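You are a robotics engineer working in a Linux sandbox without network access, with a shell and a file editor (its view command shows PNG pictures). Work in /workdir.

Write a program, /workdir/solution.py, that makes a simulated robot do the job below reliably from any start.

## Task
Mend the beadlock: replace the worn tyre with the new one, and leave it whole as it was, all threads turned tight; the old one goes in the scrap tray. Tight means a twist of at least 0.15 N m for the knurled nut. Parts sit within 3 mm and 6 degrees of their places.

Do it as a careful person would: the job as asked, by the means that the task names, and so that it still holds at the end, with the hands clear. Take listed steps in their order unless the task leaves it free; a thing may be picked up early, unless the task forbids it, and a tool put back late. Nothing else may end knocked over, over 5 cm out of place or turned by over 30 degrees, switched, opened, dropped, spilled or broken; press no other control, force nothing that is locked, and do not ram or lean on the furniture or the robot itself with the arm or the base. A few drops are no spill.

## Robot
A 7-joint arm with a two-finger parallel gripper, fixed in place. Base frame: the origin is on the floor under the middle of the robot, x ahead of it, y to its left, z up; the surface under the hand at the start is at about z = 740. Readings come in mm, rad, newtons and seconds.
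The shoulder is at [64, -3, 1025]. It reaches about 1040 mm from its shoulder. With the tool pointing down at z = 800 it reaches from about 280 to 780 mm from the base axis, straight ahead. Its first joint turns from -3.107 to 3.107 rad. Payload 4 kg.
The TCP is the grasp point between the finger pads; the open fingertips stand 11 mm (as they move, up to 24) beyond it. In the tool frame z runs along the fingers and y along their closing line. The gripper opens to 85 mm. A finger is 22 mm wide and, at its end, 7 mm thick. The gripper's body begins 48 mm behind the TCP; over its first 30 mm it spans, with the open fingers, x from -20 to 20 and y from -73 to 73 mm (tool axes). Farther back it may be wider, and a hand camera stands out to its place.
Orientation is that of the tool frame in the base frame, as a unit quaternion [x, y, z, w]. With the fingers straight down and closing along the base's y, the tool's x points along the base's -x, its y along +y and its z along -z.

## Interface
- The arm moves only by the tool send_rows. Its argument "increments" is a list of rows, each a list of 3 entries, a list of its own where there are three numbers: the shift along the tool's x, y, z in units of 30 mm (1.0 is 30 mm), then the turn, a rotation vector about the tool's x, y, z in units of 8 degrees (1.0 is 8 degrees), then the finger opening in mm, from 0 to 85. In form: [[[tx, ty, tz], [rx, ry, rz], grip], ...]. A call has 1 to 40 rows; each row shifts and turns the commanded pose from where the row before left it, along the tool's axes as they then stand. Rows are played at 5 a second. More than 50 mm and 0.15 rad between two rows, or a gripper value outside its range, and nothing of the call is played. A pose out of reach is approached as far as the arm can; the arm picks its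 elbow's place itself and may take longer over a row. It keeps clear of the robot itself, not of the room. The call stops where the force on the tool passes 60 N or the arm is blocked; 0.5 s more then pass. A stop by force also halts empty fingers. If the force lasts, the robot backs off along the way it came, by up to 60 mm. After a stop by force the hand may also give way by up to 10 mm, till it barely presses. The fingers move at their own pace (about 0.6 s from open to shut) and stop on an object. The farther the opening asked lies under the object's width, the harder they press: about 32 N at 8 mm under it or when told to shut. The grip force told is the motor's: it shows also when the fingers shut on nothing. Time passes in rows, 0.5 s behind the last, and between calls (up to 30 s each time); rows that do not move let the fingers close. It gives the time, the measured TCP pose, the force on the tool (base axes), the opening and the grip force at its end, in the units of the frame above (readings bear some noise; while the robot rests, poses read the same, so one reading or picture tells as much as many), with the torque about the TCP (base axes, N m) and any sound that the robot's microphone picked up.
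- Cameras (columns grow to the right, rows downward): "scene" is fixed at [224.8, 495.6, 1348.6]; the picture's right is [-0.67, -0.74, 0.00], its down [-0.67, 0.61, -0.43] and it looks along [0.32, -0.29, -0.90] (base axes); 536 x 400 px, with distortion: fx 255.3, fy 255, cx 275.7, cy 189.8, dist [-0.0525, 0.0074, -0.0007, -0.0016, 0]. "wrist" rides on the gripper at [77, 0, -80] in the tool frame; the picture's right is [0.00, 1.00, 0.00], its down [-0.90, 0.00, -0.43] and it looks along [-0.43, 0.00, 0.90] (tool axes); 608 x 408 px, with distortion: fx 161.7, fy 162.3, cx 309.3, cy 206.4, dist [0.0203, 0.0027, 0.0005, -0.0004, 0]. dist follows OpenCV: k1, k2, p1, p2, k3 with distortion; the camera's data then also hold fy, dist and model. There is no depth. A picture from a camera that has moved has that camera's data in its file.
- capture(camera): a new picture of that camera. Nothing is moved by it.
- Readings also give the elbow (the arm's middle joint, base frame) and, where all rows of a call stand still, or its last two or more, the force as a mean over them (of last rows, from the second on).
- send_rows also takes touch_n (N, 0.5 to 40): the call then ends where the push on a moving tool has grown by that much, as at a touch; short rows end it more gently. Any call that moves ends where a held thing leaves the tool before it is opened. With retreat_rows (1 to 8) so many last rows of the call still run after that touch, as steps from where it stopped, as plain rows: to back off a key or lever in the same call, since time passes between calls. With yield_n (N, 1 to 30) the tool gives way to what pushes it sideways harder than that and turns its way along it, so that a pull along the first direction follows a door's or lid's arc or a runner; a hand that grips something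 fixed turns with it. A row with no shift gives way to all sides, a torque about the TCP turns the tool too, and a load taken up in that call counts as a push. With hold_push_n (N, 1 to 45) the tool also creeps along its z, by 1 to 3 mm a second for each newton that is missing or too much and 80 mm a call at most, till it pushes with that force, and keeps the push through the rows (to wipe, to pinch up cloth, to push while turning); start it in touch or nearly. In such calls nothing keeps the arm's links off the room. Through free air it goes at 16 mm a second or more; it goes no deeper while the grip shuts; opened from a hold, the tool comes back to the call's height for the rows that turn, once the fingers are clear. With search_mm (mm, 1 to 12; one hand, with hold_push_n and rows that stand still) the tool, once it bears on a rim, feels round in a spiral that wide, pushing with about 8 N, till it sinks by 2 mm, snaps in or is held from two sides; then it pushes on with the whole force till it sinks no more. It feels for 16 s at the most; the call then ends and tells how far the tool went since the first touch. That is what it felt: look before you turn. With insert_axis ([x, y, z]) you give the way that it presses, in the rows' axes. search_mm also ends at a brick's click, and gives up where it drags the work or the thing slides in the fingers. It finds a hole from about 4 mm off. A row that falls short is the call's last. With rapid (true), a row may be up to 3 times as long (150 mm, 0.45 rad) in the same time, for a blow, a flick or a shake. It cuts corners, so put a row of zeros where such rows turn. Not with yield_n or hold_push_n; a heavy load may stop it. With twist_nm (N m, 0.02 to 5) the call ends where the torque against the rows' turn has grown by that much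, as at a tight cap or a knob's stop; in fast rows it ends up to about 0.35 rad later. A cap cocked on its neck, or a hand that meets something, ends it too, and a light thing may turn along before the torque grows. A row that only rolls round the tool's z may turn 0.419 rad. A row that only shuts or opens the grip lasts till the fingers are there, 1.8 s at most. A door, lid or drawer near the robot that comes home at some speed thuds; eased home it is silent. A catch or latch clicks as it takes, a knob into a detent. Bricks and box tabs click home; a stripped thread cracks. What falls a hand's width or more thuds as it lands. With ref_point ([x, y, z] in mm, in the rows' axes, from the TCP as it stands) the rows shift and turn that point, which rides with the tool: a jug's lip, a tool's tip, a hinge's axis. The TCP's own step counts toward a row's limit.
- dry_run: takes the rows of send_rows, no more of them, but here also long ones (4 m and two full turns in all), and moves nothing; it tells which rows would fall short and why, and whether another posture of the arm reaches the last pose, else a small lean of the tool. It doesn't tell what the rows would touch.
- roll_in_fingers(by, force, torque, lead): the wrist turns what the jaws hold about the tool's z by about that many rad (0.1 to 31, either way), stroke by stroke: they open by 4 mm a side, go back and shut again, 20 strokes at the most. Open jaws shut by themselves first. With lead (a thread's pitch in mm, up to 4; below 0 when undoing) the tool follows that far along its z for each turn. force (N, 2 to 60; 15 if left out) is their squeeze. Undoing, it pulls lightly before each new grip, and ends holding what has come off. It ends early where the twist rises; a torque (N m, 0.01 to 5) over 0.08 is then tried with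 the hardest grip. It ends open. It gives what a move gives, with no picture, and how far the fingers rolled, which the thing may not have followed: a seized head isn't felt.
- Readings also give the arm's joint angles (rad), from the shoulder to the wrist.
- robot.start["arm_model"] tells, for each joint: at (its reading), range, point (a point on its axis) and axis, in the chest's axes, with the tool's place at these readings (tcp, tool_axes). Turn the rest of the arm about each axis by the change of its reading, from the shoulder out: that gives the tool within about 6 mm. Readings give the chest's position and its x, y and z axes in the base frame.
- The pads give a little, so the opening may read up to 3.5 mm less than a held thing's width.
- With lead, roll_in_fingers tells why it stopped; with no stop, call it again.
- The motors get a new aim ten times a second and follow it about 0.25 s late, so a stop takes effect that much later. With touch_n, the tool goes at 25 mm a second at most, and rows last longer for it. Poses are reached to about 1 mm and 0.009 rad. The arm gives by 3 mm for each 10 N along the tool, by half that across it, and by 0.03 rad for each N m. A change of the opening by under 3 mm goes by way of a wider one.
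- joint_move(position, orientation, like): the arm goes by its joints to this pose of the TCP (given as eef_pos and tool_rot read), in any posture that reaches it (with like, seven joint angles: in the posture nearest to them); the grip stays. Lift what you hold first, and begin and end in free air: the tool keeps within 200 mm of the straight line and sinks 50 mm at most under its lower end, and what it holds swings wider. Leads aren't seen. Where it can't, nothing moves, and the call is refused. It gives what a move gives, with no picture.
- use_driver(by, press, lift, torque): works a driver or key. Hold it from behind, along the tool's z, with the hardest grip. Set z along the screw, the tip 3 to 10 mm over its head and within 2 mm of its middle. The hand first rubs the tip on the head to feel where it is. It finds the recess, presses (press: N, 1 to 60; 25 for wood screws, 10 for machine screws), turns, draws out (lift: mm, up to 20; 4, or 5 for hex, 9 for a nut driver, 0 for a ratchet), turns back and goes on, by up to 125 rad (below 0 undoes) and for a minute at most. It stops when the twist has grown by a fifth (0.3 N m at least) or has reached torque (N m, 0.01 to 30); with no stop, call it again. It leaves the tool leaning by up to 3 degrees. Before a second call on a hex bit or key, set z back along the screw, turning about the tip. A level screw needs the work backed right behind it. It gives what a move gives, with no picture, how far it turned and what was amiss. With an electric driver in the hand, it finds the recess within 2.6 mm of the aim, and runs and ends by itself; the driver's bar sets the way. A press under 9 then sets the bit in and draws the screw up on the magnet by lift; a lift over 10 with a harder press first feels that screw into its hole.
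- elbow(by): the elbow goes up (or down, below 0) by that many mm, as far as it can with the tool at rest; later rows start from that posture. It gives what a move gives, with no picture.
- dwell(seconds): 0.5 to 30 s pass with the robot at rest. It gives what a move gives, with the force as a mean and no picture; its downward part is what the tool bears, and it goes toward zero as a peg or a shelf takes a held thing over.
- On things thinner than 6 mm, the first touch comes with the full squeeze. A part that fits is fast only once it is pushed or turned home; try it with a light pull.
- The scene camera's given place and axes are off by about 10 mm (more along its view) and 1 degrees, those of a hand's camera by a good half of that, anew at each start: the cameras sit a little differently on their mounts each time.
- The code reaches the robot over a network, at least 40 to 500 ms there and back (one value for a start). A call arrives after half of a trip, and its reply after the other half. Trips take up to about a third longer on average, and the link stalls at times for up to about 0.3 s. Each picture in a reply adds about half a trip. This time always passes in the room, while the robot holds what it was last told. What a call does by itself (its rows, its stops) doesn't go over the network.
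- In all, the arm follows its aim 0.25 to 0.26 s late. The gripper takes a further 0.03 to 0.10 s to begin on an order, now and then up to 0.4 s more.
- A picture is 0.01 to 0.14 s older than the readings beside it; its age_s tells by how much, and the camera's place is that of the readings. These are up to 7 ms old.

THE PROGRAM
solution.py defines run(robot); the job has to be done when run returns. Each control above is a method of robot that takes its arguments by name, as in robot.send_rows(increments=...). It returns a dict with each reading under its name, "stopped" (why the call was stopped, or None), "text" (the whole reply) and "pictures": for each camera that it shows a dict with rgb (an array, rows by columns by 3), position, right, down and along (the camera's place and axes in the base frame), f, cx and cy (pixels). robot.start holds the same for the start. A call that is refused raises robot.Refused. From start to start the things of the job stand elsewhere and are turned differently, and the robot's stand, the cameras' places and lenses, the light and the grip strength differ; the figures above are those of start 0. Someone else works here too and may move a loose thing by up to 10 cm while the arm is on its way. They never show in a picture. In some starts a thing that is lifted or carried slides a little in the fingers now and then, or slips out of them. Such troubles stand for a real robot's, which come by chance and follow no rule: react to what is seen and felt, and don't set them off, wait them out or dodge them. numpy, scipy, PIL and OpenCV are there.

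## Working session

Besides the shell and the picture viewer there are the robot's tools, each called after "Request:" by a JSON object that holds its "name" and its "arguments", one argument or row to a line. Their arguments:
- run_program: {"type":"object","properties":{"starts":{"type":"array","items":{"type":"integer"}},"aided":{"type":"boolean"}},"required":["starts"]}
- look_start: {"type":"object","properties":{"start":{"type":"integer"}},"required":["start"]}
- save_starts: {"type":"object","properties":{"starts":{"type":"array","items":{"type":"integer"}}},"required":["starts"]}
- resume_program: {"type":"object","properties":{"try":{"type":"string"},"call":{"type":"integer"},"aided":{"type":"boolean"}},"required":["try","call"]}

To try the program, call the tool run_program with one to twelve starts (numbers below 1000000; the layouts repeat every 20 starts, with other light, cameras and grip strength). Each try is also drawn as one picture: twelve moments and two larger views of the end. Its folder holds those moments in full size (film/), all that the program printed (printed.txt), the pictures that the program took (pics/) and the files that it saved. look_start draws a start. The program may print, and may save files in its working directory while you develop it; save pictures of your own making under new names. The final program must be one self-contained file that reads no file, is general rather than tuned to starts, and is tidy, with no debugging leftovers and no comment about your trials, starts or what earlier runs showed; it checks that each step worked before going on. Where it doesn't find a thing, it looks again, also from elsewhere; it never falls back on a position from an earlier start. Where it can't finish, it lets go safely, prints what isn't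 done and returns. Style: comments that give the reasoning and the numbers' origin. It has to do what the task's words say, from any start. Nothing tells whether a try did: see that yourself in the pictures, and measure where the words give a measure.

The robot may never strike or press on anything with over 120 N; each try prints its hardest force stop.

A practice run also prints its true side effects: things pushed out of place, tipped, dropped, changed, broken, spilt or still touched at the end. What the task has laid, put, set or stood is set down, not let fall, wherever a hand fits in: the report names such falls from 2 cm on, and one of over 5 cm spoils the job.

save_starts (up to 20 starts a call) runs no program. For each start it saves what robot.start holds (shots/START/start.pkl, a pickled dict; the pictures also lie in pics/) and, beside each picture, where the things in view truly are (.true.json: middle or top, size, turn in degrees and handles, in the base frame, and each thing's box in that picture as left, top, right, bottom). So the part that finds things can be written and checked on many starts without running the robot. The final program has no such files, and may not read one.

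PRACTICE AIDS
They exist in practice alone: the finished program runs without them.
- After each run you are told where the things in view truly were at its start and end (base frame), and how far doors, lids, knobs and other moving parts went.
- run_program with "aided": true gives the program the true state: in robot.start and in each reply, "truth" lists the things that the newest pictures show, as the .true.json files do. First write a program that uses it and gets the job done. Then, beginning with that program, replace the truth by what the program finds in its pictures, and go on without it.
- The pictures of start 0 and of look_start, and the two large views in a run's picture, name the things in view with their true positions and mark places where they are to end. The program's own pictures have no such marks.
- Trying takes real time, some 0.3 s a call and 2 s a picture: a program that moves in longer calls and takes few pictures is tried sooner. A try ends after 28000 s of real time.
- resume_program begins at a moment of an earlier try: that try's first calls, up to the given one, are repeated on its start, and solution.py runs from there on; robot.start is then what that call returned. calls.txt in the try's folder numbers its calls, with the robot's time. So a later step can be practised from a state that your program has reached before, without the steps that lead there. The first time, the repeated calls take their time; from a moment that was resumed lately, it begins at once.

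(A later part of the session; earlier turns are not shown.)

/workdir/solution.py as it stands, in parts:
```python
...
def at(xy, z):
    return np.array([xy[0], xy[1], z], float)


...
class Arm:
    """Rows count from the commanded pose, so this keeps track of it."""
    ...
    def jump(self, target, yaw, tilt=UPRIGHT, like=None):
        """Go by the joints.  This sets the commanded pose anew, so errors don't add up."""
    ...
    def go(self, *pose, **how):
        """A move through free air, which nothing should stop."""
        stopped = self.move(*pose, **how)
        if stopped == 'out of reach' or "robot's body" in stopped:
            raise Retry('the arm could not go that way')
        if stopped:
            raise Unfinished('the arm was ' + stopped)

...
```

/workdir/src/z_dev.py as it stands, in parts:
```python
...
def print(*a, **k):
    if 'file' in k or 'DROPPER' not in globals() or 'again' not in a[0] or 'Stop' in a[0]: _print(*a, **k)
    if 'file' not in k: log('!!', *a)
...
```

Request:
{"name": "run_program", "arguments": {
  "starts": [100,101,102,103,104,105,106,107,108,109,110,111]
}}

```text
start 100: the program ran to its end; ended at 765 s after 214 calls; force stops 0; side effects: none; picture: runs/045_start100/film.png
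truly, at the start (base frame, mm): inner rim middle [330.0, 517.0, 772.0], turned 0.0 degrees; new tyre middle [197.0, 461.0, 762.0], turned 83.0 degrees; outer rim middle [330.0, 517.0, 806.0], turned 0.0 degrees; knurled nut middle [330.0, 517.0, 830.0], turned 0.0 degrees; hub cap middle [330.0, 517.0, 842.0], turned 0.0 degrees; worn tyre middle [330.0, 517.0, 785.0], turned 0.0 degrees; scrap tray top [503.0, 573.0, 744.0], turned 35.0 degrees; red fuse middle [-179.0, 609.0, 756.0], turned 0.0 degrees; narrow terminal plug middle [-183.0, 665.0, 758.0], turned 0.0 degrees
truly, at the end (base frame, mm): inner rim middle [330.0, 517.0, 772.0], turned -4.0 degrees; new tyre middle [329.0, 516.0, 785.0], turned 73.0 degrees; outer rim middle [330.0, 517.0, 806.0], turned 0.0 degrees; knurled nut middle [330.0, 517.0, 829.0], turned 56.0 degrees; hub cap middle [330.0, 517.0, 842.0], turned -1.0 degrees; worn tyre middle [505.0, 574.0, 766.0], turned 11.0 degrees; scrap tray top [503.0, 573.0, 744.0], turned 35.0 degrees; scrap tray middle [503.0, 573.0, 753.0], turned 35.0 degrees; leaflet middle [407.0, 851.0, 873.0], turned 10.0 degrees; green jerry can middle [694.0, 567.0, 764.0], turned -7.0 degrees; thumb nut middle [707.0, 497.0, 748.0], turned 0.0 degrees
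The new tyre is on, the wheel is whole and tight, the worn tyre is in the tray.

start 101: the program ran to its end; ended at 812 s after 215 calls; force stops 0; side effects: none; picture: runs/045_start101/film.png
truly, at the start (base frame, mm): inner rim middle [417.0, -430.0, 772.0], turned -90.0 degrees; new tyre middle [455.0, -267.0, 762.0], turned 5.0 degrees; outer rim middle [417.0, -430.0, 806.0], turned -90.0 degrees; knurled nut middle [417.0, -430.0, 830.0], turned -90.0 degrees; hub cap middle [417.0, -430.0, 842.0], turned -90.0 degrees; worn tyre middle [417.0, -430.0, 785.0], turned -90.0 degrees; scrap tray top [474.0, -613.0, 744.0], turned -55.0 degrees
truly, at the end (base frame, mm): inner rim middle [417.0, -430.0, 772.0], turned -88.0 degrees; new tyre middle [417.0, -429.0, 785.0], turned -11.0 degrees; outer rim middle [417.0, -430.0, 806.0], turned -90.0 degrees; knurled nut middle [417.0, -430.0, 829.0], turned -33.0 degrees; hub cap middle [417.0, -430.0, 842.0], turned -90.0 degrees; worn tyre middle [475.0, -615.0, 766.0], turned -57.0 degrees; scrap tray top [474.0, -613.0, 744.0], turned -55.0 degrees; scrap tray middle [474.0, -613.0, 753.0], turned -55.0 degrees; leaflet middle [705.0, -442.0, 873.0], turned -92.0 degrees; green jerry can middle [467.0, -794.0, 764.0], turned -97.0 degrees; thumb nut middle [397.0, -807.0, 748.0], turned -90.0 degrees
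The new tyre is on, the wheel is whole and tight, the worn tyre is in the tray.

start 102: the program ran to its end; ended at 793 s after 243 calls; force stops 0; side effects: none; picture: runs/045_start102/film.png
truly, at the start (base frame, mm): new tyre middle [136.0, 694.0, 762.0], turned -175.0 degrees; outer rim middle [230.0, 567.0, 806.0], turned 0.0 degrees; knurled nut middle [230.0, 567.0, 830.0], turned 0.0 degrees; hub cap middle [230.0, 567.0, 842.0], turned 0.0 degrees; worn tyre middle [230.0, 567.0, 785.0], turned 0.0 degrees; scrap tray top [398.0, 659.0, 744.0], turned 34.0 degrees
truly, at the end (base frame, mm): inner rim middle [230.0, 567.0, 772.0], turned -2.0 degrees; new tyre middle [230.0, 567.0, 785.0], turned 176.0 degrees; outer rim middle [230.0, 567.0, 806.0], turned 0.0 degrees; knurled nut middle [230.0, 567.0, 829.0], turned 162.0 degrees; hub cap middle [230.0, 567.0, 842.0], turned 22.0 degrees; worn tyre middle [401.0, 660.0, 766.0], turned 1.0 degrees; scrap tray top [398.0, 659.0, 744.0], turned 34.0 degrees; scrap tray middle [398.0, 659.0, 753.0], turned 34.0 degrees; leaflet middle [336.0, 889.0, 873.0], turned 1.0 degrees; green jerry can middle [594.0, 617.0, 764.0], turned -7.0 degrees; thumb nut middle [607.0, 547.0, 748.0], turned 0.0 degrees
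hub cap: the jaws closed to 0 mm; trying again
The new tyre is on, the wheel is whole and tight, the worn tyre is in the tray.

start 103: the program ran to its end; ended at 835 s after 242 calls; force stops 0; side effects: none; picture: runs/045_start103/film.png
truly, at the start (base frame, mm): inner rim middle [417.0, -330.0, 772.0], turned -90.0 degrees; new tyre middle [472.0, -186.0, 762.0], turned -95.0 degrees; outer rim middle [417.0, -330.0, 806.0], turned -90.0 degrees; knurled nut middle [417.0, -330.0, 830.0], turned -90.0 degrees; hub cap middle [417.0, -330.0, 842.0], turned -90.0 degrees; worn tyre middle [417.0, -330.0, 785.0], turned -90.0 degrees; scrap tray top [359.0, -487.0, 744.0], turned -96.0 degrees; scrap tray middle [359.0, -487.0, 753.0], turned -96.0 degrees
truly, at the end (base frame, mm): inner rim middle [417.0, -330.0, 772.0], turned -89.0 degrees; new tyre middle [417.0, -329.0, 785.0], turned -113.0 degrees; outer rim middle [417.0, -330.0, 806.0], turned -91.0 degrees; knurled nut middle [417.0, -330.0, 829.0], turned -23.0 degrees; hub cap middle [417.0, -330.0, 842.0], turned -88.0 degrees; worn tyre middle [357.0, -488.0, 766.0], turned -102.0 degrees; scrap tray top [359.0, -487.0, 744.0], turned -96.0 degrees; scrap tray middle [359.0, -487.0, 753.0], turned -96.0 degrees; leaflet middle [745.0, -389.0, 873.0], turned -100.0 degrees; green jerry can middle [467.0, -694.0, 764.0], turned -97.0 degrees; thumb nut middle [397.0, -707.0, 748.0], turned -90.0 degrees; sand ladder middle [333.0, -720.0, 752.0], turned -90.0 degrees
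hub cap: the jaws closed to 0 mm; trying again
The new tyre is on, the wheel is whole and tight, the worn tyre is in the tray.

start 104: the program ran to its end; ended at 790 s after 214 calls; force stops 0; side effects: none; picture: runs/045_start104/film.png
truly, at the start (base frame, mm): inner rim middle [330.0, 467.0, 772.0], turned 0.0 degrees; new tyre middle [180.0, 515.0, 762.0], turned 168.0 degrees; outer rim middle [330.0, 467.0, 806.0], turned 0.0 degrees; knurled nut middle [330.0, 467.0, 830.0], turned 0.0 degrees; hub cap middle [330.0, 467.0, 842.0], turned 0.0 degrees; worn tyre middle [330.0, 467.0, 785.0], turned 0.0 degrees; scrap tray top [486.0, 518.0, 744.0], turned 9.0 degrees; scrap tray middle [486.0, 518.0, 753.0], turned 9.0 degrees
truly, at the end (base frame, mm): inner rim middle [330.0, 467.0, 772.0], turned -3.0 degrees; new tyre middle [330.0, 467.0, 785.0], turned 151.0 degrees; outer rim middle [330.0, 467.0, 806.0], turned 3.0 degrees; knurled nut middle [330.0, 467.0, 829.0], turned 164.0 degrees; hub cap middle [330.0, 467.0, 842.0], turned 1.0 degrees; worn tyre middle [489.0, 518.0, 766.0], turned -10.0 degrees; scrap tray top [487.0, 519.0, 744.0], turned 9.0 degrees; scrap tray middle [487.0, 519.0, 753.0], turned 9.0 degrees; leaflet middle [384.0, 762.0, 873.0], turned 7.0 degrees; green jerry can middle [694.0, 517.0, 764.0], turned -7.0 degrees; thumb nut middle [707.0, 447.0, 748.0], turned 0.0 degrees
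The new tyre is on, the wheel is whole and tight, the worn tyre is in the tray.

start 105: the program ran to its end; ended at 730 s after 213 calls; force stops 0; side effects: none; picture: runs/045_start105/film.png
truly, at the start (base frame, mm): inner rim middle [430.0, 517.0, 772.0], turned 0.0 degrees; new tyre middle [277.0, 477.0, 762.0], turned 26.0 degrees; outer rim middle [430.0, 517.0, 806.0], turned 0.0 degrees; knurled nut middle [430.0, 517.0, 830.0], turned 0.0 degrees; hub cap middle [430.0, 517.0, 842.0], turned 0.0 degrees; worn tyre middle [430.0, 517.0, 785.0], turned 0.0 degrees; scrap tray top [594.0, 423.0, 744.0], turned 5.0 degrees; red fuse middle [-79.0, 609.0, 756.0], turned 0.0 degrees; narrow terminal plug middle [-83.0, 665.0, 758.0], turned 0.0 degrees; blue fuse middle [-155.0, 609.0, 756.0], turned 0.0 degrees; wide terminal plug middle [-143.0, 665.0, 758.0], turned 0.0 degrees; fuse holder middle [-117.0, 667.0, 747.0], turned 0.0 degrees; relay middle [-87.0, 719.0, 761.0], turned 0.0 degrees; radio module middle [-145.0, 719.0, 754.0], turned 0.0 degrees
truly, at the end (base frame, mm): inner rim middle [430.0, 517.0, 772.0], turned 3.0 degrees; new tyre middle [430.0, 517.0, 785.0], turned 16.0 degrees; outer rim middle [430.0, 517.0, 806.0], turned 0.0 degrees; knurled nut middle [430.0, 517.0, 829.0], turned -105.0 degrees; hub cap middle [430.0, 517.0, 842.0], turned -1.0 degrees; worn tyre middle [596.0, 423.0, 766.0], turned -10.0 degrees; scrap tray top [594.0, 423.0, 744.0], turned 5.0 degrees; scrap tray middle [594.0, 423.0, 753.0], turned 5.0 degrees; leaflet middle [475.0, 791.0, 873.0], turned -3.0 degrees; green jerry can middle [794.0, 567.0, 764.0], turned -7.0 degrees; thumb nut middle [807.0, 497.0,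 748.0], turned 0.0 degrees
The new tyre is on, the wheel is whole and tight, the worn tyre is in the tray.

start 106: the program ran to its end; ended at 877 s after 244 calls; force stops 0; side effects: none; picture: runs/045_start106/film.png
truly, at the start (base frame, mm): inner rim middle [330.0, 467.0, 772.0], turned 0.0 degrees; new tyre middle [201.0, 462.0, 762.0], turned 179.0 degrees; outer rim middle [330.0, 467.0, 806.0], turned 0.0 degrees; knurled nut middle [330.0, 467.0, 830.0], turned 0.0 degrees; hub cap middle [330.0, 467.0, 842.0], turned 0.0 degrees; worn tyre middle [330.0, 467.0, 785.0], turned 0.0 degrees; scrap tray top [526.0, 480.0, 744.0], turned 14.0 degrees; red fuse middle [-179.0, 559.0, 756.0], turned 0.0 degrees
truly, at the end (base frame, mm): inner rim middle [330.0, 467.0, 772.0], turned 1.0 degrees; new tyre middle [330.0, 466.0, 785.0], turned 163.0 degrees; outer rim middle [331.0, 467.0, 806.0], turned 6.0 degrees; knurled nut middle [330.0, 467.0, 829.0], turned 73.0 degrees; hub cap middle [330.0, 467.0, 842.0], turned 0.0 degrees; worn tyre middle [529.0, 479.0, 766.0], turned -11.0 degrees; scrap tray top [525.0, 480.0, 744.0], turned 14.0 degrees; leaflet middle [391.0, 701.0, 873.0], turned -6.0 degrees; scrap tray middle [525.0, 480.0, 753.0], turned 14.0 degrees
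new tyre: the jaws closed to 0 mm; trying again
The new tyre is on, the wheel is whole and tight, the worn tyre is in the tray.

start 107: the program ran to its end; ended at 773 s after 214 calls; force stops 0; side effects: none; picture: runs/045_start107/film.png
truly, at the start (base frame, mm): new tyre middle [119.0, 613.0, 762.0], turned 69.0 degrees; outer rim middle [330.0, 567.0, 806.0], turned 0.0 degrees; brass hub weight middle [330.0, 567.0, 820.0], turned 0.0 degrees; knurled nut middle [330.0, 567.0, 830.0], turned 0.0 degrees; hub cap middle [330.0, 567.0, 842.0], turned 0.0 degrees; worn tyre middle [330.0, 567.0, 785.0], turned 0.0 degrees; scrap tray top [527.0, 577.0, 744.0], turned 13.0 degrees
truly, at the end (base frame, mm): inner rim middle [330.0, 567.0, 772.0], turned -1.0 degrees; new tyre middle [330.0, 566.0, 785.0], turned 50.0 degrees; outer rim middle [330.0, 566.0, 806.0], turned 1.0 degrees; knurled nut middle [330.0, 567.0, 829.0], turned 159.0 degrees; hub cap middle [330.0, 567.0, 842.0], turned -1.0 degrees; worn tyre middle [528.0, 576.0, 766.0], turned -14.0 degrees; scrap tray top [527.0, 577.0, 744.0], turned 13.0 degrees; scrap tray middle [527.0, 577.0, 753.0], turned 13.0 degrees; leaflet middle [336.0, 837.0, 873.0], turned -4.0 degrees; thumb nut middle [707.0, 547.0, 748.0], turned 0.0 degrees; sand ladder middle [720.0, 483.0, 752.0], turned 0.0 degrees
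The new tyre is on, the wheel is whole and tight, the worn tyre is in the tray.

start 108: the program ran to its end; ended at 829 s after 218 calls; force stops 0; side effects: none; picture: runs/045_start108/film.png
truly, at the start (base frame, mm): inner rim middle [417.0, -380.0, 772.0], turned -90.0 degrees; new tyre middle [516.0, -255.0, 762.0], turned 3.0 degrees; outer rim middle [417.0, -380.0, 806.0], turned -90.0 degrees; knurled nut middle [417.0, -380.0, 830.0], turned -90.0 degrees; hub cap middle [417.0, -380.0, 842.0], turned -90.0 degrees; worn tyre middle [417.0, -380.0, 785.0], turned -90.0 degrees; scrap tray top [366.0, -559.0, 744.0], turned -113.0 degrees; scrap tray middle [366.0, -559.0, 753.0], turned -113.0 degrees
truly, at the end (base frame, mm): inner rim middle [417.0, -380.0, 772.0], turned -91.0 degrees; new tyre middle [417.0, -379.0, 785.0], turned -13.0 degrees; outer rim middle [417.0, -380.0, 806.0], turned -90.0 degrees; knurled nut middle [417.0, -380.0, 829.0], turned 0.0 degrees; hub cap middle [417.0, -380.0, 842.0], turned -90.0 degrees; worn tyre middle [366.0, -560.0, 766.0], turned -117.0 degrees; scrap tray top [366.0, -559.0, 744.0], turned -113.0 degrees; scrap tray middle [366.0, -559.0, 753.0], turned -113.0 degrees; leaflet middle [738.0, -410.0, 873.0], turned -79.0 degrees; green jerry can middle [467.0, -744.0, 764.0], turned -97.0 degrees
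The new tyre is on, the wheel is whole and tight, the worn tyre is in the tray.

start 109: the program ran to its end; ended at 878 s after 262 calls; force stops 0; side effects: none; picture: runs/045_start109/film.png
truly, at the start (base frame, mm): inner rim middle [230.0, 517.0, 772.0], turned 0.0 degrees; new tyre middle [80.0, 573.0, 762.0], turned 134.0 degrees; outer rim middle [230.0, 517.0, 806.0], turned 0.0 degrees; knurled nut middle [230.0, 517.0, 830.0], turned 0.0 degrees; hub cap middle [230.0, 517.0, 842.0], turned 0.0 degrees; worn tyre middle [230.0, 517.0, 785.0], turned 0.0 degrees; scrap tray top [392.0, 576.0, 744.0], turned 15.0 degrees
truly, at the end (base frame, mm): inner rim middle [230.0, 517.0, 772.0], turned 5.0 degrees; new tyre middle [230.0, 516.0, 785.0], turned 124.0 degrees; outer rim middle [230.0, 517.0, 806.0], turned 0.0 degrees; knurled nut middle [230.0, 517.0, 829.0], turned 52.0 degrees; hub cap middle [230.0, 517.0, 842.0], turned 0.0 degrees; worn tyre middle [393.0, 575.0, 766.0], turned -16.0 degrees; scrap tray top [392.0, 575.0, 744.0], turned 15.0 degrees; scrap tray middle [392.0, 575.0, 753.0], turned 15.0 degrees; leaflet middle [357.0, 844.0, 873.0], turned 17.0 degrees; green jerry can middle [594.0, 567.0, 764.0], turned -7.0 degrees; thumb nut middle [607.0, 497.0, 748.0], turned 0.0 degrees; sand ladder middle [620.0, 433.0, 752.0], turned 0.0 degrees
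hub cap: the jaws closed to 0 mm; trying again
The new tyre is on, the wheel is whole and tight, the worn tyre is in the tray.

start 110: the program ran to its end; ended at 714 s after 214 calls; force stops 0; side effects: none; picture: runs/045_start110/film.png
truly, at the start (base frame, mm): inner rim middle [330.0, 517.0, 772.0], turned 0.0 degrees; new tyre middle [179.0, 583.0, 762.0], turned 13.0 degrees; outer rim middle [330.0, 517.0, 806.0], turned 0.0 degrees; knurled nut middle [330.0, 517.0, 830.0], turned 0.0 degrees; hub cap middle [330.0, 517.0, 842.0], turned 0.0 degrees; worn tyre middle [330.0, 517.0, 785.0], turned 0.0 degrees; scrap tray top [480.0, 501.0, 744.0], turned -6.0 degrees; red fuse middle [-179.0, 609.0, 756.0], turned 0.0 degrees
truly, at the end (base frame, mm): inner rim middle [330.0, 517.0, 772.0], turned 0.0 degrees; new tyre middle [330.0, 516.0, 785.0], turned -2.0 degrees; outer rim middle [330.0, 517.0, 806.0], turned 5.0 degrees; knurled nut middle [330.0, 517.0, 829.0], turned 66.0 degrees; hub cap middle [330.0, 517.0, 842.0], turned -1.0 degrees; worn tyre middle [480.0, 500.0, 766.0], turned -35.0 degrees; scrap tray top [480.0, 501.0, 744.0], turned -6.0 degrees; scrap tray middle [480.0, 501.0, 753.0], turned -6.0 degrees; leaflet middle [403.0, 865.0, 873.0], turned -18.0 degrees; green jerry can middle [694.0, 567.0, 764.0], turned -7.0 degrees; thumb nut middle [707.0, 497.0, 748.0], turned 0.0 degrees; sand ladder middle [720.0, 433.0, 752.0], turned 0.0 degrees
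The new tyre is on, the wheel is whole and tight, the worn tyre is in the tray.

start 111: the program ran to its end; ended at 789 s after 241 calls; force stops 0; side effects: none; picture: runs/045_start111/film.png
truly, at the start (base frame, mm): inner rim middle [330.0, 517.0, 772.0], turned 0.0 degrees; new tyre middle [178.0, 573.0, 762.0], turned -173.0 degrees; outer rim middle [330.0, 517.0, 806.0], turned 0.0 degrees; knurled nut middle [330.0, 517.0, 830.0], turned 0.0 degrees; hub cap middle [330.0, 517.0, 842.0], turned 0.0 degrees; worn tyre middle [330.0, 517.0, 785.0], turned 0.0 degrees; scrap tray top [517.0, 454.0, 744.0], turned 13.0 degrees
truly, at the end (base frame, mm): inner rim middle [330.0, 517.0, 772.0], turned -1.0 degrees; new tyre middle [330.0, 517.0, 785.0], turned 171.0 degrees; outer rim middle [330.0, 517.0, 806.0], turned 1.0 degrees; knurled nut middle [330.0, 517.0, 829.0], turned 21.0 degrees; hub cap middle [330.0, 517.0, 842.0], turned 1.0 degrees; worn tyre middle [518.0, 454.0, 766.0], turned -15.0 degrees; scrap tray top [517.0, 455.0, 744.0], turned 13.0 degrees; scrap tray middle [517.0, 455.0, 753.0], turned 13.0 degrees; leaflet middle [400.0, 860.0, 873.0], turned 8.0 degrees; thumb nut middle [707.0, 497.0, 748.0], turned 0.0 degrees; sand ladder middle [720.0, 433.0, 752.0], turned 0.0 degrees
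knurled nut: the jaws closed to 0 mm; trying again
The new tyre is on, the wheel is whole and tight, the worn tyre is in the tray.
```

```bash
cd /workdir; cat > src/x_exp7.py <<'E'

def run(robot):
    arm = Arm(robot); tr = {t['name']: t for t in robot.capture(camera='wrist')['truth']}
    axis = np.array(tr['hub cap']['centre'][:2]); yaw = arm.yaw
    arm.jump(at(axis, 900), yaw); arm.go(opening=46, rest=2); arm.go(at(axis, 849), step=5, rest=1)
    arm.go(opening=0, rest=5); t0 = robot.dwell(seconds=1)['torque'][2]; out = []
    for k in range(1, 13):
        arm.go(yaw=yaw + 0.004 * k * k ** 0.7, rest=1)
        out.append('%.2f' % (robot.dwell(seconds=0.6)['torque'][2] - t0))
    nut = [t for t in robot.capture(camera='wrist')['truth'] if t['name'] == 'knurled nut']
    print('loosening twist:', ' '.join(out), '| nut yaw', tr.get('knurled nut', {}).get('yaw'), '->', nut and nut[0]['yaw'])
E
cat src/[a-d]_*.py src/x_exp7.py > solution.py; for s in 102 103 106 109 111; do echo $s $(ls runs/045_start$s/pics | grep wrist.png | sed 's/_wrist.png//' | paste -sd' '); done; tail -1 runs/045_start10[045]/calls.txt runs/045_start111/calls.txt 2>/dev/null || tail -qn1 runs/045_start10[045]/calls.txt runs/045_start111/calls.txt
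```

```text
102 000 004 006 009 011 014 016 019 029 040 057 067 076 086 095 104 124 135 138 140 159 161 177 179 195 198 220 222 234 236 238 240 243 245 247 250 269
103 000 005 007 010 012 015 017 021 031 042 059 070 078 088 097 107 127 138 140 143 162 164 180 182 198 200 224 226 237 239 241 244 247 249 251 253 271
106 000 005 007 010 012 015 017 021 031 043 061 071 079 089 098 108 128 139 142 144 158 160 162 164 168 170 172 174 196 198 214 216 232 234 256 258 274
109 000 004 007 009 012 014 017 020 030 042 058 068 077 087 096 106 125 137 139 141 162 164 168 170 173 175 178 181 183 185 202 204 220 222 245 247 259 261 263 265 268 270 272 274 292
111 000 004 007 009 012 014 017 020 030 041 057 067 076 086 095 104 124 136 138 140 159 161 178 180 196 198 209 212 214 216 219 221 224 226 250 252 269
214 764.5 s send_rows
214 789.9 s send_rows
213 730.2 s send_rows
241 789.1 s send_rows
```

Request:
{"name": "resume_program", "arguments": {
  "try": "045_start104",
  "call": 214,
  "aided": true
}}

```text
start 104: the program ran to its end; ended at 834 s after 31 calls; force stops 0; side effects: ty nut is still touched; picture: runs/046_start104/film.png
truly, at the start (base frame, mm): inner rim middle [330.0, 467.0, 772.0], turned 0.0 degrees; new tyre middle [180.0, 515.0, 762.0], turned 168.0 degrees; outer rim middle [330.0, 467.0, 806.0], turned 0.0 degrees; knurled nut middle [330.0, 467.0, 830.0], turned 0.0 degrees; hub cap middle [330.0, 467.0, 842.0], turned 0.0 degrees; worn tyre middle [330.0, 467.0, 785.0], turned 0.0 degrees; scrap tray top [486.0, 518.0, 744.0], turned 9.0 degrees; scrap tray middle [486.0, 518.0, 753.0], turned 9.0 degrees
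truly, at the end (base frame, mm): inner rim middle [330.0, 467.0, 772.0], turned -3.0 degrees; new tyre middle [330.0, 467.0, 785.0], turned 151.0 degrees; outer rim middle [330.0, 467.0, 806.0], turned 3.0 degrees; brass hub weight middle [330.0, 467.0, 820.0], turned 4.0 degrees; knurled nut middle [330.0, 467.0, 829.0], turned 179.0 degrees; hub cap middle [330.0, 467.0, 842.0], turned 1.0 degrees; worn tyre middle [489.0, 518.0, 766.0], turned -10.0 degrees; scrap tray top [487.0, 519.0, 744.0], turned 9.0 degrees; scrap tray middle [487.0, 519.0, 753.0], turned 9.0 degrees; leaflet middle [384.0, 762.0, 873.0], turned 7.0 degrees; green jerry can middle [694.0, 517.0, 764.0], turned -7.0 degrees; thumb nut middle [707.0, 447.0, 748.0], turned 0.0 degrees; sand ladder middle [720.0, 383.0, 752.0], turned 0.0 degrees; ladder rest middle [720.0, 352.0, 745.0], turned 0.0 degrees; sand ladder middle [720.0, 321.0, 752.0], turned 0.0 degrees; red jerry can middle [760.0, 510.0, 764.0], turned 4.0 degrees
loosening twist: 0.08 0.00 -0.06 -0.06 -0.03 -0.05 -0.07 0.03 -0.15 -0.03 0.00 0.00 | nut yaw 164.0 -> 179.0
```

Request:
{"name": "resume_program", "arguments": {
  "try": "045_start111",
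  "call": 241,
  "aided": true
}}

```text
start 111: the program ran to its end; ended at 826 s after 31 calls; force stops 0; side effects: ty nut is still touched; picture: runs/047_start111/film.png
truly, at the start (base frame, mm): inner rim middle [330.0, 517.0, 772.0], turned 0.0 degrees; new tyre middle [178.0, 573.0, 762.0], turned -173.0 degrees; outer rim middle [330.0, 517.0, 806.0], turned 0.0 degrees; knurled nut middle [330.0, 517.0, 830.0], turned 0.0 degrees; hub cap middle [330.0, 517.0, 842.0], turned 0.0 degrees; worn tyre middle [330.0, 517.0, 785.0], turned 0.0 degrees; scrap tray top [517.0, 454.0, 744.0], turned 13.0 degrees
truly, at the end (base frame, mm): inner rim middle [330.0, 517.0, 772.0], turned -1.0 degrees; new tyre middle [330.0, 517.0, 785.0], turned 171.0 degrees; outer rim middle [330.0, 517.0, 806.0], turned 1.0 degrees; brass hub weight middle [330.0, 517.0, 820.0], turned 8.0 degrees; knurled nut middle [330.0, 517.0, 829.0], turned 33.0 degrees; hub cap middle [330.0, 517.0, 842.0], turned 1.0 degrees; worn tyre middle [518.0, 454.0, 766.0], turned -15.0 degrees; scrap tray top [517.0, 455.0, 744.0], turned 13.0 degrees; scrap tray middle [517.0, 455.0, 753.0], turned 13.0 degrees; leaflet middle [400.0, 860.0, 873.0], turned 8.0 degrees; thumb nut middle [707.0, 497.0, 748.0], turned 0.0 degrees; sand ladder middle [720.0, 433.0, 752.0], turned 0.0 degrees; ladder rest middle [720.0, 402.0, 745.0], turned 0.0 degrees; sand ladder middle [720.0, 371.0, 752.0], turned 0.0 degrees; thumb nut middle [765.0, 497.0, 748.0], turned 0.0 degrees
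loosening twist: -0.03 -0.09 -0.05 -0.20 -0.18 -0.18 -0.15 -0.12 -0.17 -0.07 -0.11 -0.09 | nut yaw 21.0 -> 33.0
```

Request:
{"name": "resume_program", "arguments": {
  "try": "045_start105",
  "call": 213,
  "aided": true
}}

```text
start 105: the program ran to its end; ended at 768 s after 31 calls; force stops 0; side effects: ty nut is still touched; picture: runs/048_start105/film.png
truly, at the start (base frame, mm): inner rim middle [430.0, 517.0, 772.0], turned 0.0 degrees; new tyre middle [277.0, 477.0, 762.0], turned 26.0 degrees; outer rim middle [430.0, 517.0, 806.0], turned 0.0 degrees; knurled nut middle [430.0, 517.0, 830.0], turned 0.0 degrees; hub cap middle [430.0, 517.0, 842.0], turned 0.0 degrees; worn tyre middle [430.0, 517.0, 785.0], turned 0.0 degrees; scrap tray top [594.0, 423.0, 744.0], turned 5.0 degrees; red fuse middle [-79.0, 609.0, 756.0], turned 0.0 degrees; narrow terminal plug middle [-83.0, 665.0, 758.0], turned 0.0 degrees; blue fuse middle [-155.0, 609.0, 756.0], turned 0.0 degrees; wide terminal plug middle [-143.0, 665.0, 758.0], turned 0.0 degrees; fuse holder middle [-117.0, 667.0, 747.0], turned 0.0 degrees; relay middle [-87.0, 719.0, 761.0], turned 0.0 degrees; radio module middle [-145.0, 719.0, 754.0], turned 0.0 degrees
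truly, at the end (base frame, mm): inner rim middle [430.0, 517.0, 772.0], turned 3.0 degrees; new tyre middle [430.0, 517.0, 785.0], turned 16.0 degrees; outer rim middle [430.0, 517.0, 806.0], turned 0.0 degrees; brass hub weight middle [430.0, 517.0, 820.0], turned 1.0 degrees; knurled nut middle [430.0, 517.0, 829.0], turned -96.0 degrees; hub cap middle [430.0, 517.0, 842.0], turned -1.0 degrees; worn tyre middle [596.0, 423.0, 766.0], turned -10.0 degrees; scrap tray top [594.0, 423.0, 744.0], turned 5.0 degrees; scrap tray middle [594.0, 423.0, 753.0], turned 5.0 degrees; leaflet middle [475.0, 791.0, 873.0], turned -3.0 degrees; green jerry can middle [794.0, 567.0, 764.0], turned -7.0 degrees; thumb nut middle [807.0, 497.0, 748.0], turned 0.0 degrees; sand ladder middle [820.0, 433.0, 752.0], turned 0.0 degrees; ladder rest middle [820.0, 402.0, 745.0], turned 0.0 degrees; sand ladder middle [820.0, 371.0, 752.0], turned 0.0 degrees; red jerry can middle [860.0, 560.0, 764.0], turned 4.0 degrees
loosening twist: 0.00 -0.07 -0.03 -0.21 -0.23 -0.23 -0.26 -0.27 -0.41 -0.22 -0.21 -0.22 | nut yaw -105.0 -> -96.0
```

```bash
cd /workdir; grep -h "roll {'by': 31" runs/044_start*/log.txt | sed 's/roll {[^}]*}//; s/ j3 \S* j7 \S*//' | cut -c1-190; for s in 104 111 105; do echo $s; grep -n roll runs/045_start$s/calls.txt; done; cat src/x_exp1.py | head -50
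```

```text
187 t594  -> 230.5 567.6 852.2 y-1.86 F -0.1 0.1 -0.0 w44.7 fingers rolled: 14.137 / strokes: 6
188 t655  -> 230.1 566.9 850.8 y-1.87 F -0.2 0.1 0.1 w44.7 fingers rolled: 12.566 / strokes: 5
189 t715  -> 229.8 566.5 849.6 y-1.87 F -0.1 0.1 -0.1 w44.7 fingers rolled: 12.566 / strokes: 5
190 t739  -> 230.0 566.8 849.8 y0.34 F -0.1 0.0 0.0 w44.4  fingers rolled: 0.785 / strokes: 2 / stopped: the twist at the wrist rose to the torque asked for
186 t572  -> 330.1 466.6 852.6 y-2.43 F 0.0 -0.1 -0.1 w44.8 fingers rolled: 14.486 / strokes: 6
187 t633  -> 330.2 467.0 851.1 y-2.43 F 0.0 -0.0 0.1 w44.8 fingers rolled: 12.566 / strokes: 5
188 t693  -> 329.6 467.0 849.1 y-2.44 F -0.1 0.0 0.1 w44.8 fingers rolled: 12.566 / strokes: 5
189 t731  -> 329.7 466.9 849.0 y0.59 F -0.1 0.0 0.1 w44.6  fingers rolled: 1.99 / strokes: 4 / stopped: the twist at the wrist rose to the torque asked for
213 t633  -> 330.1 516.6 853.9 y-2.22 F 0.0 -0.1 -0.2 w44.6 fingers rolled: 14.312 / strokes: 6
214 t694  -> 329.5 516.6 852.5 y-2.22 F 0.2 -0.1 0.0 w44.5 fingers rolled: 12.566 / strokes: 5
215 t754  -> 329.6 516.6 849.9 y-2.23 F -0.1 -0.0 -0.1 w44.5 fingers rolled: 12.566 / strokes: 5
216 t777  -> 329.8 516.5 850.6 y1.42 F 0.1 -0.0 0.1 w44.5 fingers rolled: 0.471 / strokes: 2 / stopped: the twist at the wrist rose to the torque asked for
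186 t581  -> 330.6 517.2 852.5 y-2.22 F 0.0 -0.1 0.1 w44.2 fingers rolled: 14.312 / strokes: 6
187 t642  -> 330.1 516.8 851.4 y-2.23 F -0.0 0.0 -0.1 w44.2 fingers rolled: 12.566 / strokes: 5
188 t703  -> 330.5 517.4 849.3 y-2.24 F -0.3 0.1 -0.0 w44.2 fingers rolled: 12.566 / strokes: 5
189 t724  -> 330.6 517.1 849.6 y0.69 F 0.1 -0.1 -0.0 w44.2  fingers rolled: 0.017 / strokes: 2 / stopped: the twist at the wrist rose to the torque asked for
186 t551  -> 330.5 466.8 853.7 y-2.43 F 0.3 -0.1 0.1 w44.7 fingers rolled: 14.486 / strokes: 6
187 t611  -> 330.2 467.1 852.6 y-2.43 F -0.1 0.1 -0.0 w44.7 fingers rolled: 12.566 / strokes: 5
188 t671  -> 330.4 467.1 850.5 y-2.44 F -0.1 0.0 -0.1 w44.7 fingers rolled: 12.566 / strokes: 5
189 t694  -> 330.4 467.0 851.0 y0.38 F 0.1 0.2 0.1 w44.5  fingers rolled: 0.192 / strokes: 2 / stopped: the twist at the wrist rose to the torque asked for
235 t655  -> 329.8 466.5 853.3 y-2.43 F 0.0 -0.2 -0.0 w44.9 fingers rolled: 14.486 / strokes: 6
236 t715  -> 330.3 467.0 852.7 y-2.43 F 0.0 0.1 -0.1 w44.9 fingers rolled: 12.566 / strokes: 5
237 t775  -> 330.4 468.0 850.9 y-2.43 F 0.0 0.1 0.1 w44.9 fingers rolled: 12.566 / strokes: 5
238 t798  -> 331.2 467.1 851.2 y0.16 F 0.1 -0.0 0.3 w44.4  fingers rolled: 0.384 / strokes: 2 / stopped: the twist at the wrist rose to the torque asked for
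187 t632  -> 417.1 -379.8 853.7 y1.97 F -0.1 -0.0 -0.2 w43.9 fingers rolled: 14.486 / strokes: 6
188 t691  -> 417.3 -379.7 852.3 y1.97 F 0.1 0.1 -0.1 w43.9 fingers rolled: 12.566 / strokes: 5
189 t751  -> 417.1 -380.4 851.1 y1.96 F -0.1 -0.1 -0.0 w43.9 fingers rolled: 12.566 / strokes: 5
190 t773  -> 417.2 -380.3 851.5 y-1.31 F 0.1 -0.1 0.1 w43.9 fingers rolled: 0.017 / strokes: 2 / stopped: the twist at the wrist rose to the torque asked for
187 t585  -> 230.6 516.5 852.0 y-2.24 F -0.3 -0.3 0.1 w44.8 fingers rolled: 14.486 / strokes: 6
188 t646  -> 229.8 516.7 851.0 y-2.24 F 0.1 0.1 0.2 w44.8 fingers rolled: 12.566 / strokes: 5
189 t707  -> 230.8 516.5 848.2 y-2.25 F -0.4 -0.0 0.1 w44.8 fingers rolled: 12.566 / strokes: 5
190 t729  -> 230.3 517.2 848.6 y0.79 F 0.2 0.1 0.1 w44.8  fingers rolled: 0.017 / strokes: 2 / stopped: the twist at the wrist rose to the torque asked for
187 t552  -> 280.8 517.3 853.0 y-2.15 F 0.0 -0.0 0.0 w45.1 fingers rolled: 14.312 / strokes: 6
188 t612  -> 279.8 516.3 852.0 y-2.15 F 0.1 0.0 -0.1 w44.7 fingers rolled: 12.566 / strokes: 5
189 t671  -> 279.9 517.1 849.7 y-2.16 F -0.3 -0.0 0.1 w44.7 fingers rolled: 12.566 / strokes: 5
190 t693  -> 280.3 517.5 850.0 y0.63 F 0.1 0.2 -0.1 w44.0  fingers rolled: 0.175 / strokes: 2 / stopped: the twist at the wrist rose to the torque asked for
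186 t563  -> 330.3 466.9 853.4 y-2.44 F 0.1 0.1 0.0 w44.9 fingers rolled: 14.486 / strokes: 6
187 t623  -> 330.1 467.0 852.0 y-2.45 F -0.1 0.2 -0.1 w44.9 fingers rolled: 12.566 / strokes: 5
188 t683  -> 330.2 467.1 850.5 y-2.45 F 0.1 0.1 0.1 w44.9 fingers rolled: 12.566 / strokes: 5
189 t706  -> 330.7 466.9 850.3 y0.08 F 0.0 -0.1 -0.1 w45.1  fingers rolled: 0.384 / strokes: 2 / stopped: the twist at the wrist rose to the torque asked for
200 t586  -> 280.2 516.9 852.4 y-2.14 F 0.1 -0.0 0.0 w43.7 fingers rolled: 14.312 / strokes: 6
201 t645  -> 280.2 516.9 850.5 y-2.15 F 0.1 -0.1 0.0 w43.7 fingers rolled: 12.566 / strokes: 5
202 t705  -> 280.7 517.4 849.7 y-2.15 F -0.1 0.1 0.1 w43.7 fingers rolled: 12.566 / strokes: 5
203 t726  -> 280.7 517.1 850.0 y0.63 F -0.2 0.3 -0.1 w43.7  fingers rolled: 0.192 / strokes: 2 / stopped: the twist at the wrist rose to the torque asked for
188 t579  -> 230.2 567.1 854.1 y-1.86 F 0.2 0.1 -0.1 w44.9 fingers rolled: 14.137 / strokes: 6
189 t639  -> 229.7 566.2 853.1 y-1.86 F -0.1 -0.1 -0.1 w44.9 fingers rolled: 12.566 / strokes: 5
190 t698  -> 229.8 567.1 850.9 y-2.04 F -0.1 -0.1 -0.3 w44.3 fingers rolled: 12.741 / strokes: 5
191 t720  -> 230.1 567.2 851.1 y0.90 F -0.1 0.2 -0.0 w44.3 fingers rolled: 0.017 / strokes: 2 / stopped: the twist at the wrist rose to the torque asked for
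104
39:39 131.8 s roll_in_fingers
40:40 203.1 s roll_in_fingers
41:41 271.2 s roll_in_fingers
186:186 606.1 s roll_in_fingers
187:187 666.0 s roll_in_fingers
188:188 726.0 s roll_in_fingers
189:189 748.0 s roll_in_fingers
111
39:39 119.9 s roll_in_fingers
40:40 190.9 s roll_in_fingers
41:41 258.9 s roll_in_fingers
213:213 612.9 s roll_in_fingers
214:214 672.4 s roll_in_fingers
215:215 731.9 s roll_in_fingers
216:216 753.6 s roll_in_fingers
105
39:39 121.2 s roll_in_fingers
40:40 191.0 s roll_in_fingers
41:41 259.0 s roll_in_fingers
186:186 559.2 s roll_in_fingers
187:187 631.5 s roll_in_fingers
188:188 694.8 s roll_in_fingers

def run(robot):
    job = Job(robot); arm = job.arm
    job.survey(); bench = job.bench
    random.seed(int(bench.axis[0] * 1000))
    for part in (CAP, NUT, WEIGHT, RIM, WORN, NEW):
        name = ALIAS.get(part.name, part.name)
        try:
            if part == NEW: back = True
            else: back = part != WORN and random.random() < 0.6
            if back and part != NEW: job.attempt(job.take_off, part)
            job.grasp(part)
            if part == NUT and not back: job.unscrew()
            if part == WORN: job.shake_off_inner_rim()
            DROPPER.arm_drop(5, 18 if part != WORN else 15)
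            job.lift()
            if back: job.thread_on(part)
            elif part == WORN:
                arm.travel(job.held_point(Place(bench.tray.xy, TRAY_FLOOR), arm.yaw), arm.yaw, part.lean); arm.go(rest=10)
            else: job.park()
            log('NO DROP'); DROPPER.left = None; break
        except Retry as e:
            log('retry', e); DROPPER.left = None
        arm.go(opening=85, rest=8); arm.rise(); arm.go(lean=0, rest=2)
        job.look(); t = robot.truth.get(name)
        if not t:
            arm.go(at(arm.aim, TABLE + 260), arm.yaw + (1 if arm.yaw < bearing(arm.position) else -1), rest=2); job.look(); t = robot.truth.get(name)
        if not t: print('LANDED', name, 'lost'); continue
        c = np.array(t['centre'], float)
        print('LANDED', name, 'back' if back else 'off', 'r', int(gap(c, bench.axis)), 'z', c[2], 'tilt', t['tilt'], 'from hand', int(gap(c, arm.position)), 'n', robot.n)
        if c[2] < TABLE or not 250 < gap(c, SHOULDER) < 720: continue
        bench.where[part] = Place(c[:2], c[2] - height(part) / 2)
        top = bench.heights(None)
        for turn in (2.1, 0, -2.1):
            yaw = bearing(c) + turn
            for z in (c[2] + 55, c[2] + 85, CARRY):
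                if z >= CARRY or (not part.lean and bench.room(top, at(c, z), yaw, 0, 85) > 15): break
            z = min(z, CARRY)
            arm.travel(c, yaw, opening=85); arm.go(at(c, z), rest=2); job.look()
        arm.rise()
        if gap(c, bench.axis) < 10 and part != NEW:
            job.attempt(job.scrap if part == WORN else job.take_off, part)
        elif gap(c, bench.axis) < 50 and part != NEW: break
```

```bash
cd /workdir; cat > src/x_exp7.py <<'E'

def run(robot):
    print(robot.start['text'].split('\n')[-3:])
    arm = Arm(robot); yaw = arm.yaw
    def twist(n=8):
        v = [robot.dwell(seconds=0.5)['torque'][2] for _ in range(n)]
        return '%.2f~%.2f' % (np.mean(v), np.std(v))
    def nut():
        t = [t for t in robot.capture(camera='wrist')['truth'] if t['name'] == 'knurled nut']
        return t and t[0]['yaw']
    arm.opening = 46.0
    print('open', twist(), nut())
    arm.go(opening=0, rest=5); print('shut', twist(), nut())
    for k in range(1, 12):
        arm.go(yaw=yaw - STEP * k ** 1.7, rest=1)
        print('%.1f deg' % np.degrees(arm.yaw - yaw), twist(), nut(), arm.heard, end=' | ')
STEP = 0.01
E
cat src/[a-d]_*.py src/x_exp7.py > solution.py
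```

```text
(no output)
```

Request:
{"name": "resume_program", "arguments": {
  "try": "045_start104",
  "call": 189,
  "aided": true
}}

```text
start 104: the program ran to its end; ended at 913 s after 129 calls; force stops 0; side effects: ty nut is still touched; picture: runs/049_start104/film.png
truly, at the start (base frame, mm): inner rim middle [330.0, 467.0, 772.0], turned 0.0 degrees; new tyre middle [180.0, 515.0, 762.0], turned 168.0 degrees; outer rim middle [330.0, 467.0, 806.0], turned 0.0 degrees; knurled nut middle [330.0, 467.0, 830.0], turned 0.0 degrees; hub cap middle [330.0, 467.0, 842.0], turned 0.0 degrees; worn tyre middle [330.0, 467.0, 785.0], turned 0.0 degrees; scrap tray top [486.0, 518.0, 744.0], turned 9.0 degrees; scrap tray middle [486.0, 518.0, 753.0], turned 9.0 degrees
truly, at the end (base frame, mm): inner rim middle [330.0, 467.0, 772.0], turned -3.0 degrees; new tyre middle [330.0, 467.0, 785.0], turned 151.0 degrees; outer rim middle [330.0, 467.0, 806.0], turned 2.0 degrees; brass hub weight middle [330.0, 467.0, 820.0], turned 3.0 degrees; knurled nut middle [330.0, 467.0, 829.0], turned 153.0 degrees; hub cap middle [330.0, 348.0, 746.0], turned -21.0 degrees; worn tyre middle [489.0, 518.0, 766.0], turned -10.0 degrees; scrap tray top [487.0, 519.0, 744.0], turned 9.0 degrees; scrap tray middle [487.0, 519.0, 753.0], turned 9.0 degrees; leaflet middle [384.0, 762.0, 873.0], turned 7.0 degrees; green jerry can middle [694.0, 517.0, 764.0], turned -7.0 degrees; thumb nut middle [707.0, 447.0, 748.0], turned 0.0 degrees; sand ladder middle [720.0, 383.0, 752.0], turned 0.0 degrees; ladder rest middle [720.0, 352.0, 745.0], turned 0.0 degrees; sand ladder middle [720.0, 321.0, 752.0], turned 0.0 degrees; red jerry can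 middle [760.0, 510.0, 764.0], turned 4.0 degrees
['fingers rolled: 0.017', 'strokes: 2', 'stopped: the twist at the wrist rose to the torque asked for']
open -0.01~0.02 164.0
shut 0.04~0.09 164.0
-0.6 deg 0.07~0.06 164.0  | -1.9 deg 0.14~0.09 164.0  | -3.7 deg 0.12~0.09 162.0  | -6.0 deg 0.16~0.07 160.0  | -8.8 deg 0.15~0.08 158.0  | -12.0 deg 0.25~0.07 155.0  | -15.7 deg 0.14~0.14 154.0  | -19.7 deg 0.11~0.10 153.0  | -24.0 deg 0.03~0.09 153.0  | -28.7 deg -0.07~0.09 153.0  | -33.8 deg -0.13~0.11 153.0  |
```

```bash
cd /workdir && cat mk.sh && ls src runs | tail -60 && cat src/x_exp7.py && grep -n "def tighten" -A45 src/d_job.py && grep -n "def roll" -A25 src/c_arm.py
```

```text
#!/bin/bash
cd /workdir
case "$1" in
 final) cat src/[a-d]_*.py > solution.py;;
 "") cat src/[a-d]_*.py src/z_dev.py > solution.py;;
 *) cat src/[a-d]_*.py src/y_$1.py src/z_dev.py > solution.py;;
esac
python3 -m py_compile solution.py; wc -l solution.py
039_start3
040_start16
040_start20
040_start21
040_start22
040_start23
040_start24
040_start25
040_start26
040_start27
040_start28
040_start29
040_start30
041_start24
042_start24
043_start22
044_start22
044_start24
044_start30
044_start31
044_start32
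044_start33
044_start34
044_start35
044_start37
044_start38
044_start39
044_start42
045_start100
045_start101
045_start102
045_start103
045_start104
045_start105
045_start106
045_start107
045_start108
045_start109
045_start110
045_start111
046_start104
047_start111
048_start105
049_start104

src:
a_head.py
b_vision.py
c_arm.py
d_job.py
x_exp1.py
x_exp2.py
x_exp3.py
x_exp4.py
x_exp5.py
x_exp6.py
x_exp7.py
y_drop.py
y_flip.py
z_dev.py

def run(robot):
    print(robot.start['text'].split('\n')[-3:])
    arm = Arm(robot); yaw = arm.yaw
    def twist(n=8):
        v = [robot.dwell(seconds=0.5)['torque'][2] for _ in range(n)]
        return '%.2f~%.2f' % (np.mean(v), np.std(v))
    def nut():
        t = [t for t in robot.capture(camera='wrist')['truth'] if t['name'] == 'knurled nut']
        return t and t[0]['yaw']
    arm.opening = 46.0
    print('open', twist(), nut())
    arm.go(opening=0, rest=5); print('shut', twist(), nut())
    for k in range(1, 12):
        arm.go(yaw=yaw - STEP * k ** 1.7, rest=1)
        print('%.1f deg' % np.degrees(arm.yaw - yaw), twist(), nut(), arm.heard, end=' | ')
STEP = 0.01
669:    def tighten(self):
670-        """To twice the 0.15 N m asked for, as the reading chatters by up to 0.1.
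671-
672-        The nut's faces look alike, but the wrong way up it slides past the thread.
673-        """
674-        if self.held_place().base < NUT.seat + 3 and self.comes_loose():
675-            self.turn_over()
676-            raise Retry('it was upside down')
677-        self.arm.load = None           # the fingers open between the strokes
678-        for _ in range(7):
679-            stopped = self.arm.roll(31, torque=0.33)
680-            if 'torque asked' in stopped:
681-                return
682-            if 'nothing' in stopped:
683-                break
684-        self.let_go(NUT)
685-        raise Retry('it did not turn tight')
686-
687-    def snap_on(self):
688-        """The cap snaps home at about 10 N.  Only a snap under the push shows it is right down."""
689-        arm = self.arm
690-        for force in (14, 20):
691-            if 'snap' not in arm.heard:
692-                arm.feel(arm.aim - 16 * UP, force=force)
693-                arm.go(rest=1)
694-        if 'snap' not in arm.heard:
695-            self.let_go(CAP)
696-            raise Retry('it did not snap on')
697-
698-    def give_up(self):
699-        """Set down what is held, and take the hand away."""
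700-        arm = self.arm
701-        for _ in range(2):
702-            try:
703-                if arm.load:
704-                    self.park()
705-                arm.go(opening=min(max(arm.width + 14, arm.opening), 85), rest=3)
706-                return arm.rise(CARRY + 30)
707-            except (Unfinished, arm.robot.Refused):
708-                if arm.load:
709-                    arm.load = None
710-                    arm.feel(at(arm.aim, TABLE + 20), step=5)
711-
712-
713-def run(robot):
714-    job = Job(robot)
120:    def roll(self, by, **how):
121-        """Turn the nut stroke by stroke along its thread, whose pitch is 1 mm."""
122-        stopped = self.read(self.robot.roll_in_fingers(by=by, force=30, lead=np.sign(by), **how))
123-        self.adopt()
124-        self.opening = 0.0 if self.width < NUT.width + 3 else NUT.opening
125-        return stopped
126-
127-
128-class Eye:
129-    """The hand camera, with what has been learnt of its mount and of the light."""
130-
131-    def __init__(self, arm):
132-        self.arm = arm
133-        self.error, self.offset, self.wood = np.zeros(6), np.zeros(3), None
134-
135-    def look(self):
136-        arm = self.arm
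137-        picture = arm.robot.capture(camera='wrist')['pictures']['wrist']
138-        position, axes = stated_pose(picture)
139-        view = View(picture, position - self.offset, axes)
140-        view.correct(self.error)
141-        view.tool = arm.position, arm.axes
142-        view.hide_hand(arm.position, arm.axes, arm.width)
143-        if self.wood is not None:
144-            view.shade = shades(view.rgb, self.wood)
145-        return view
```

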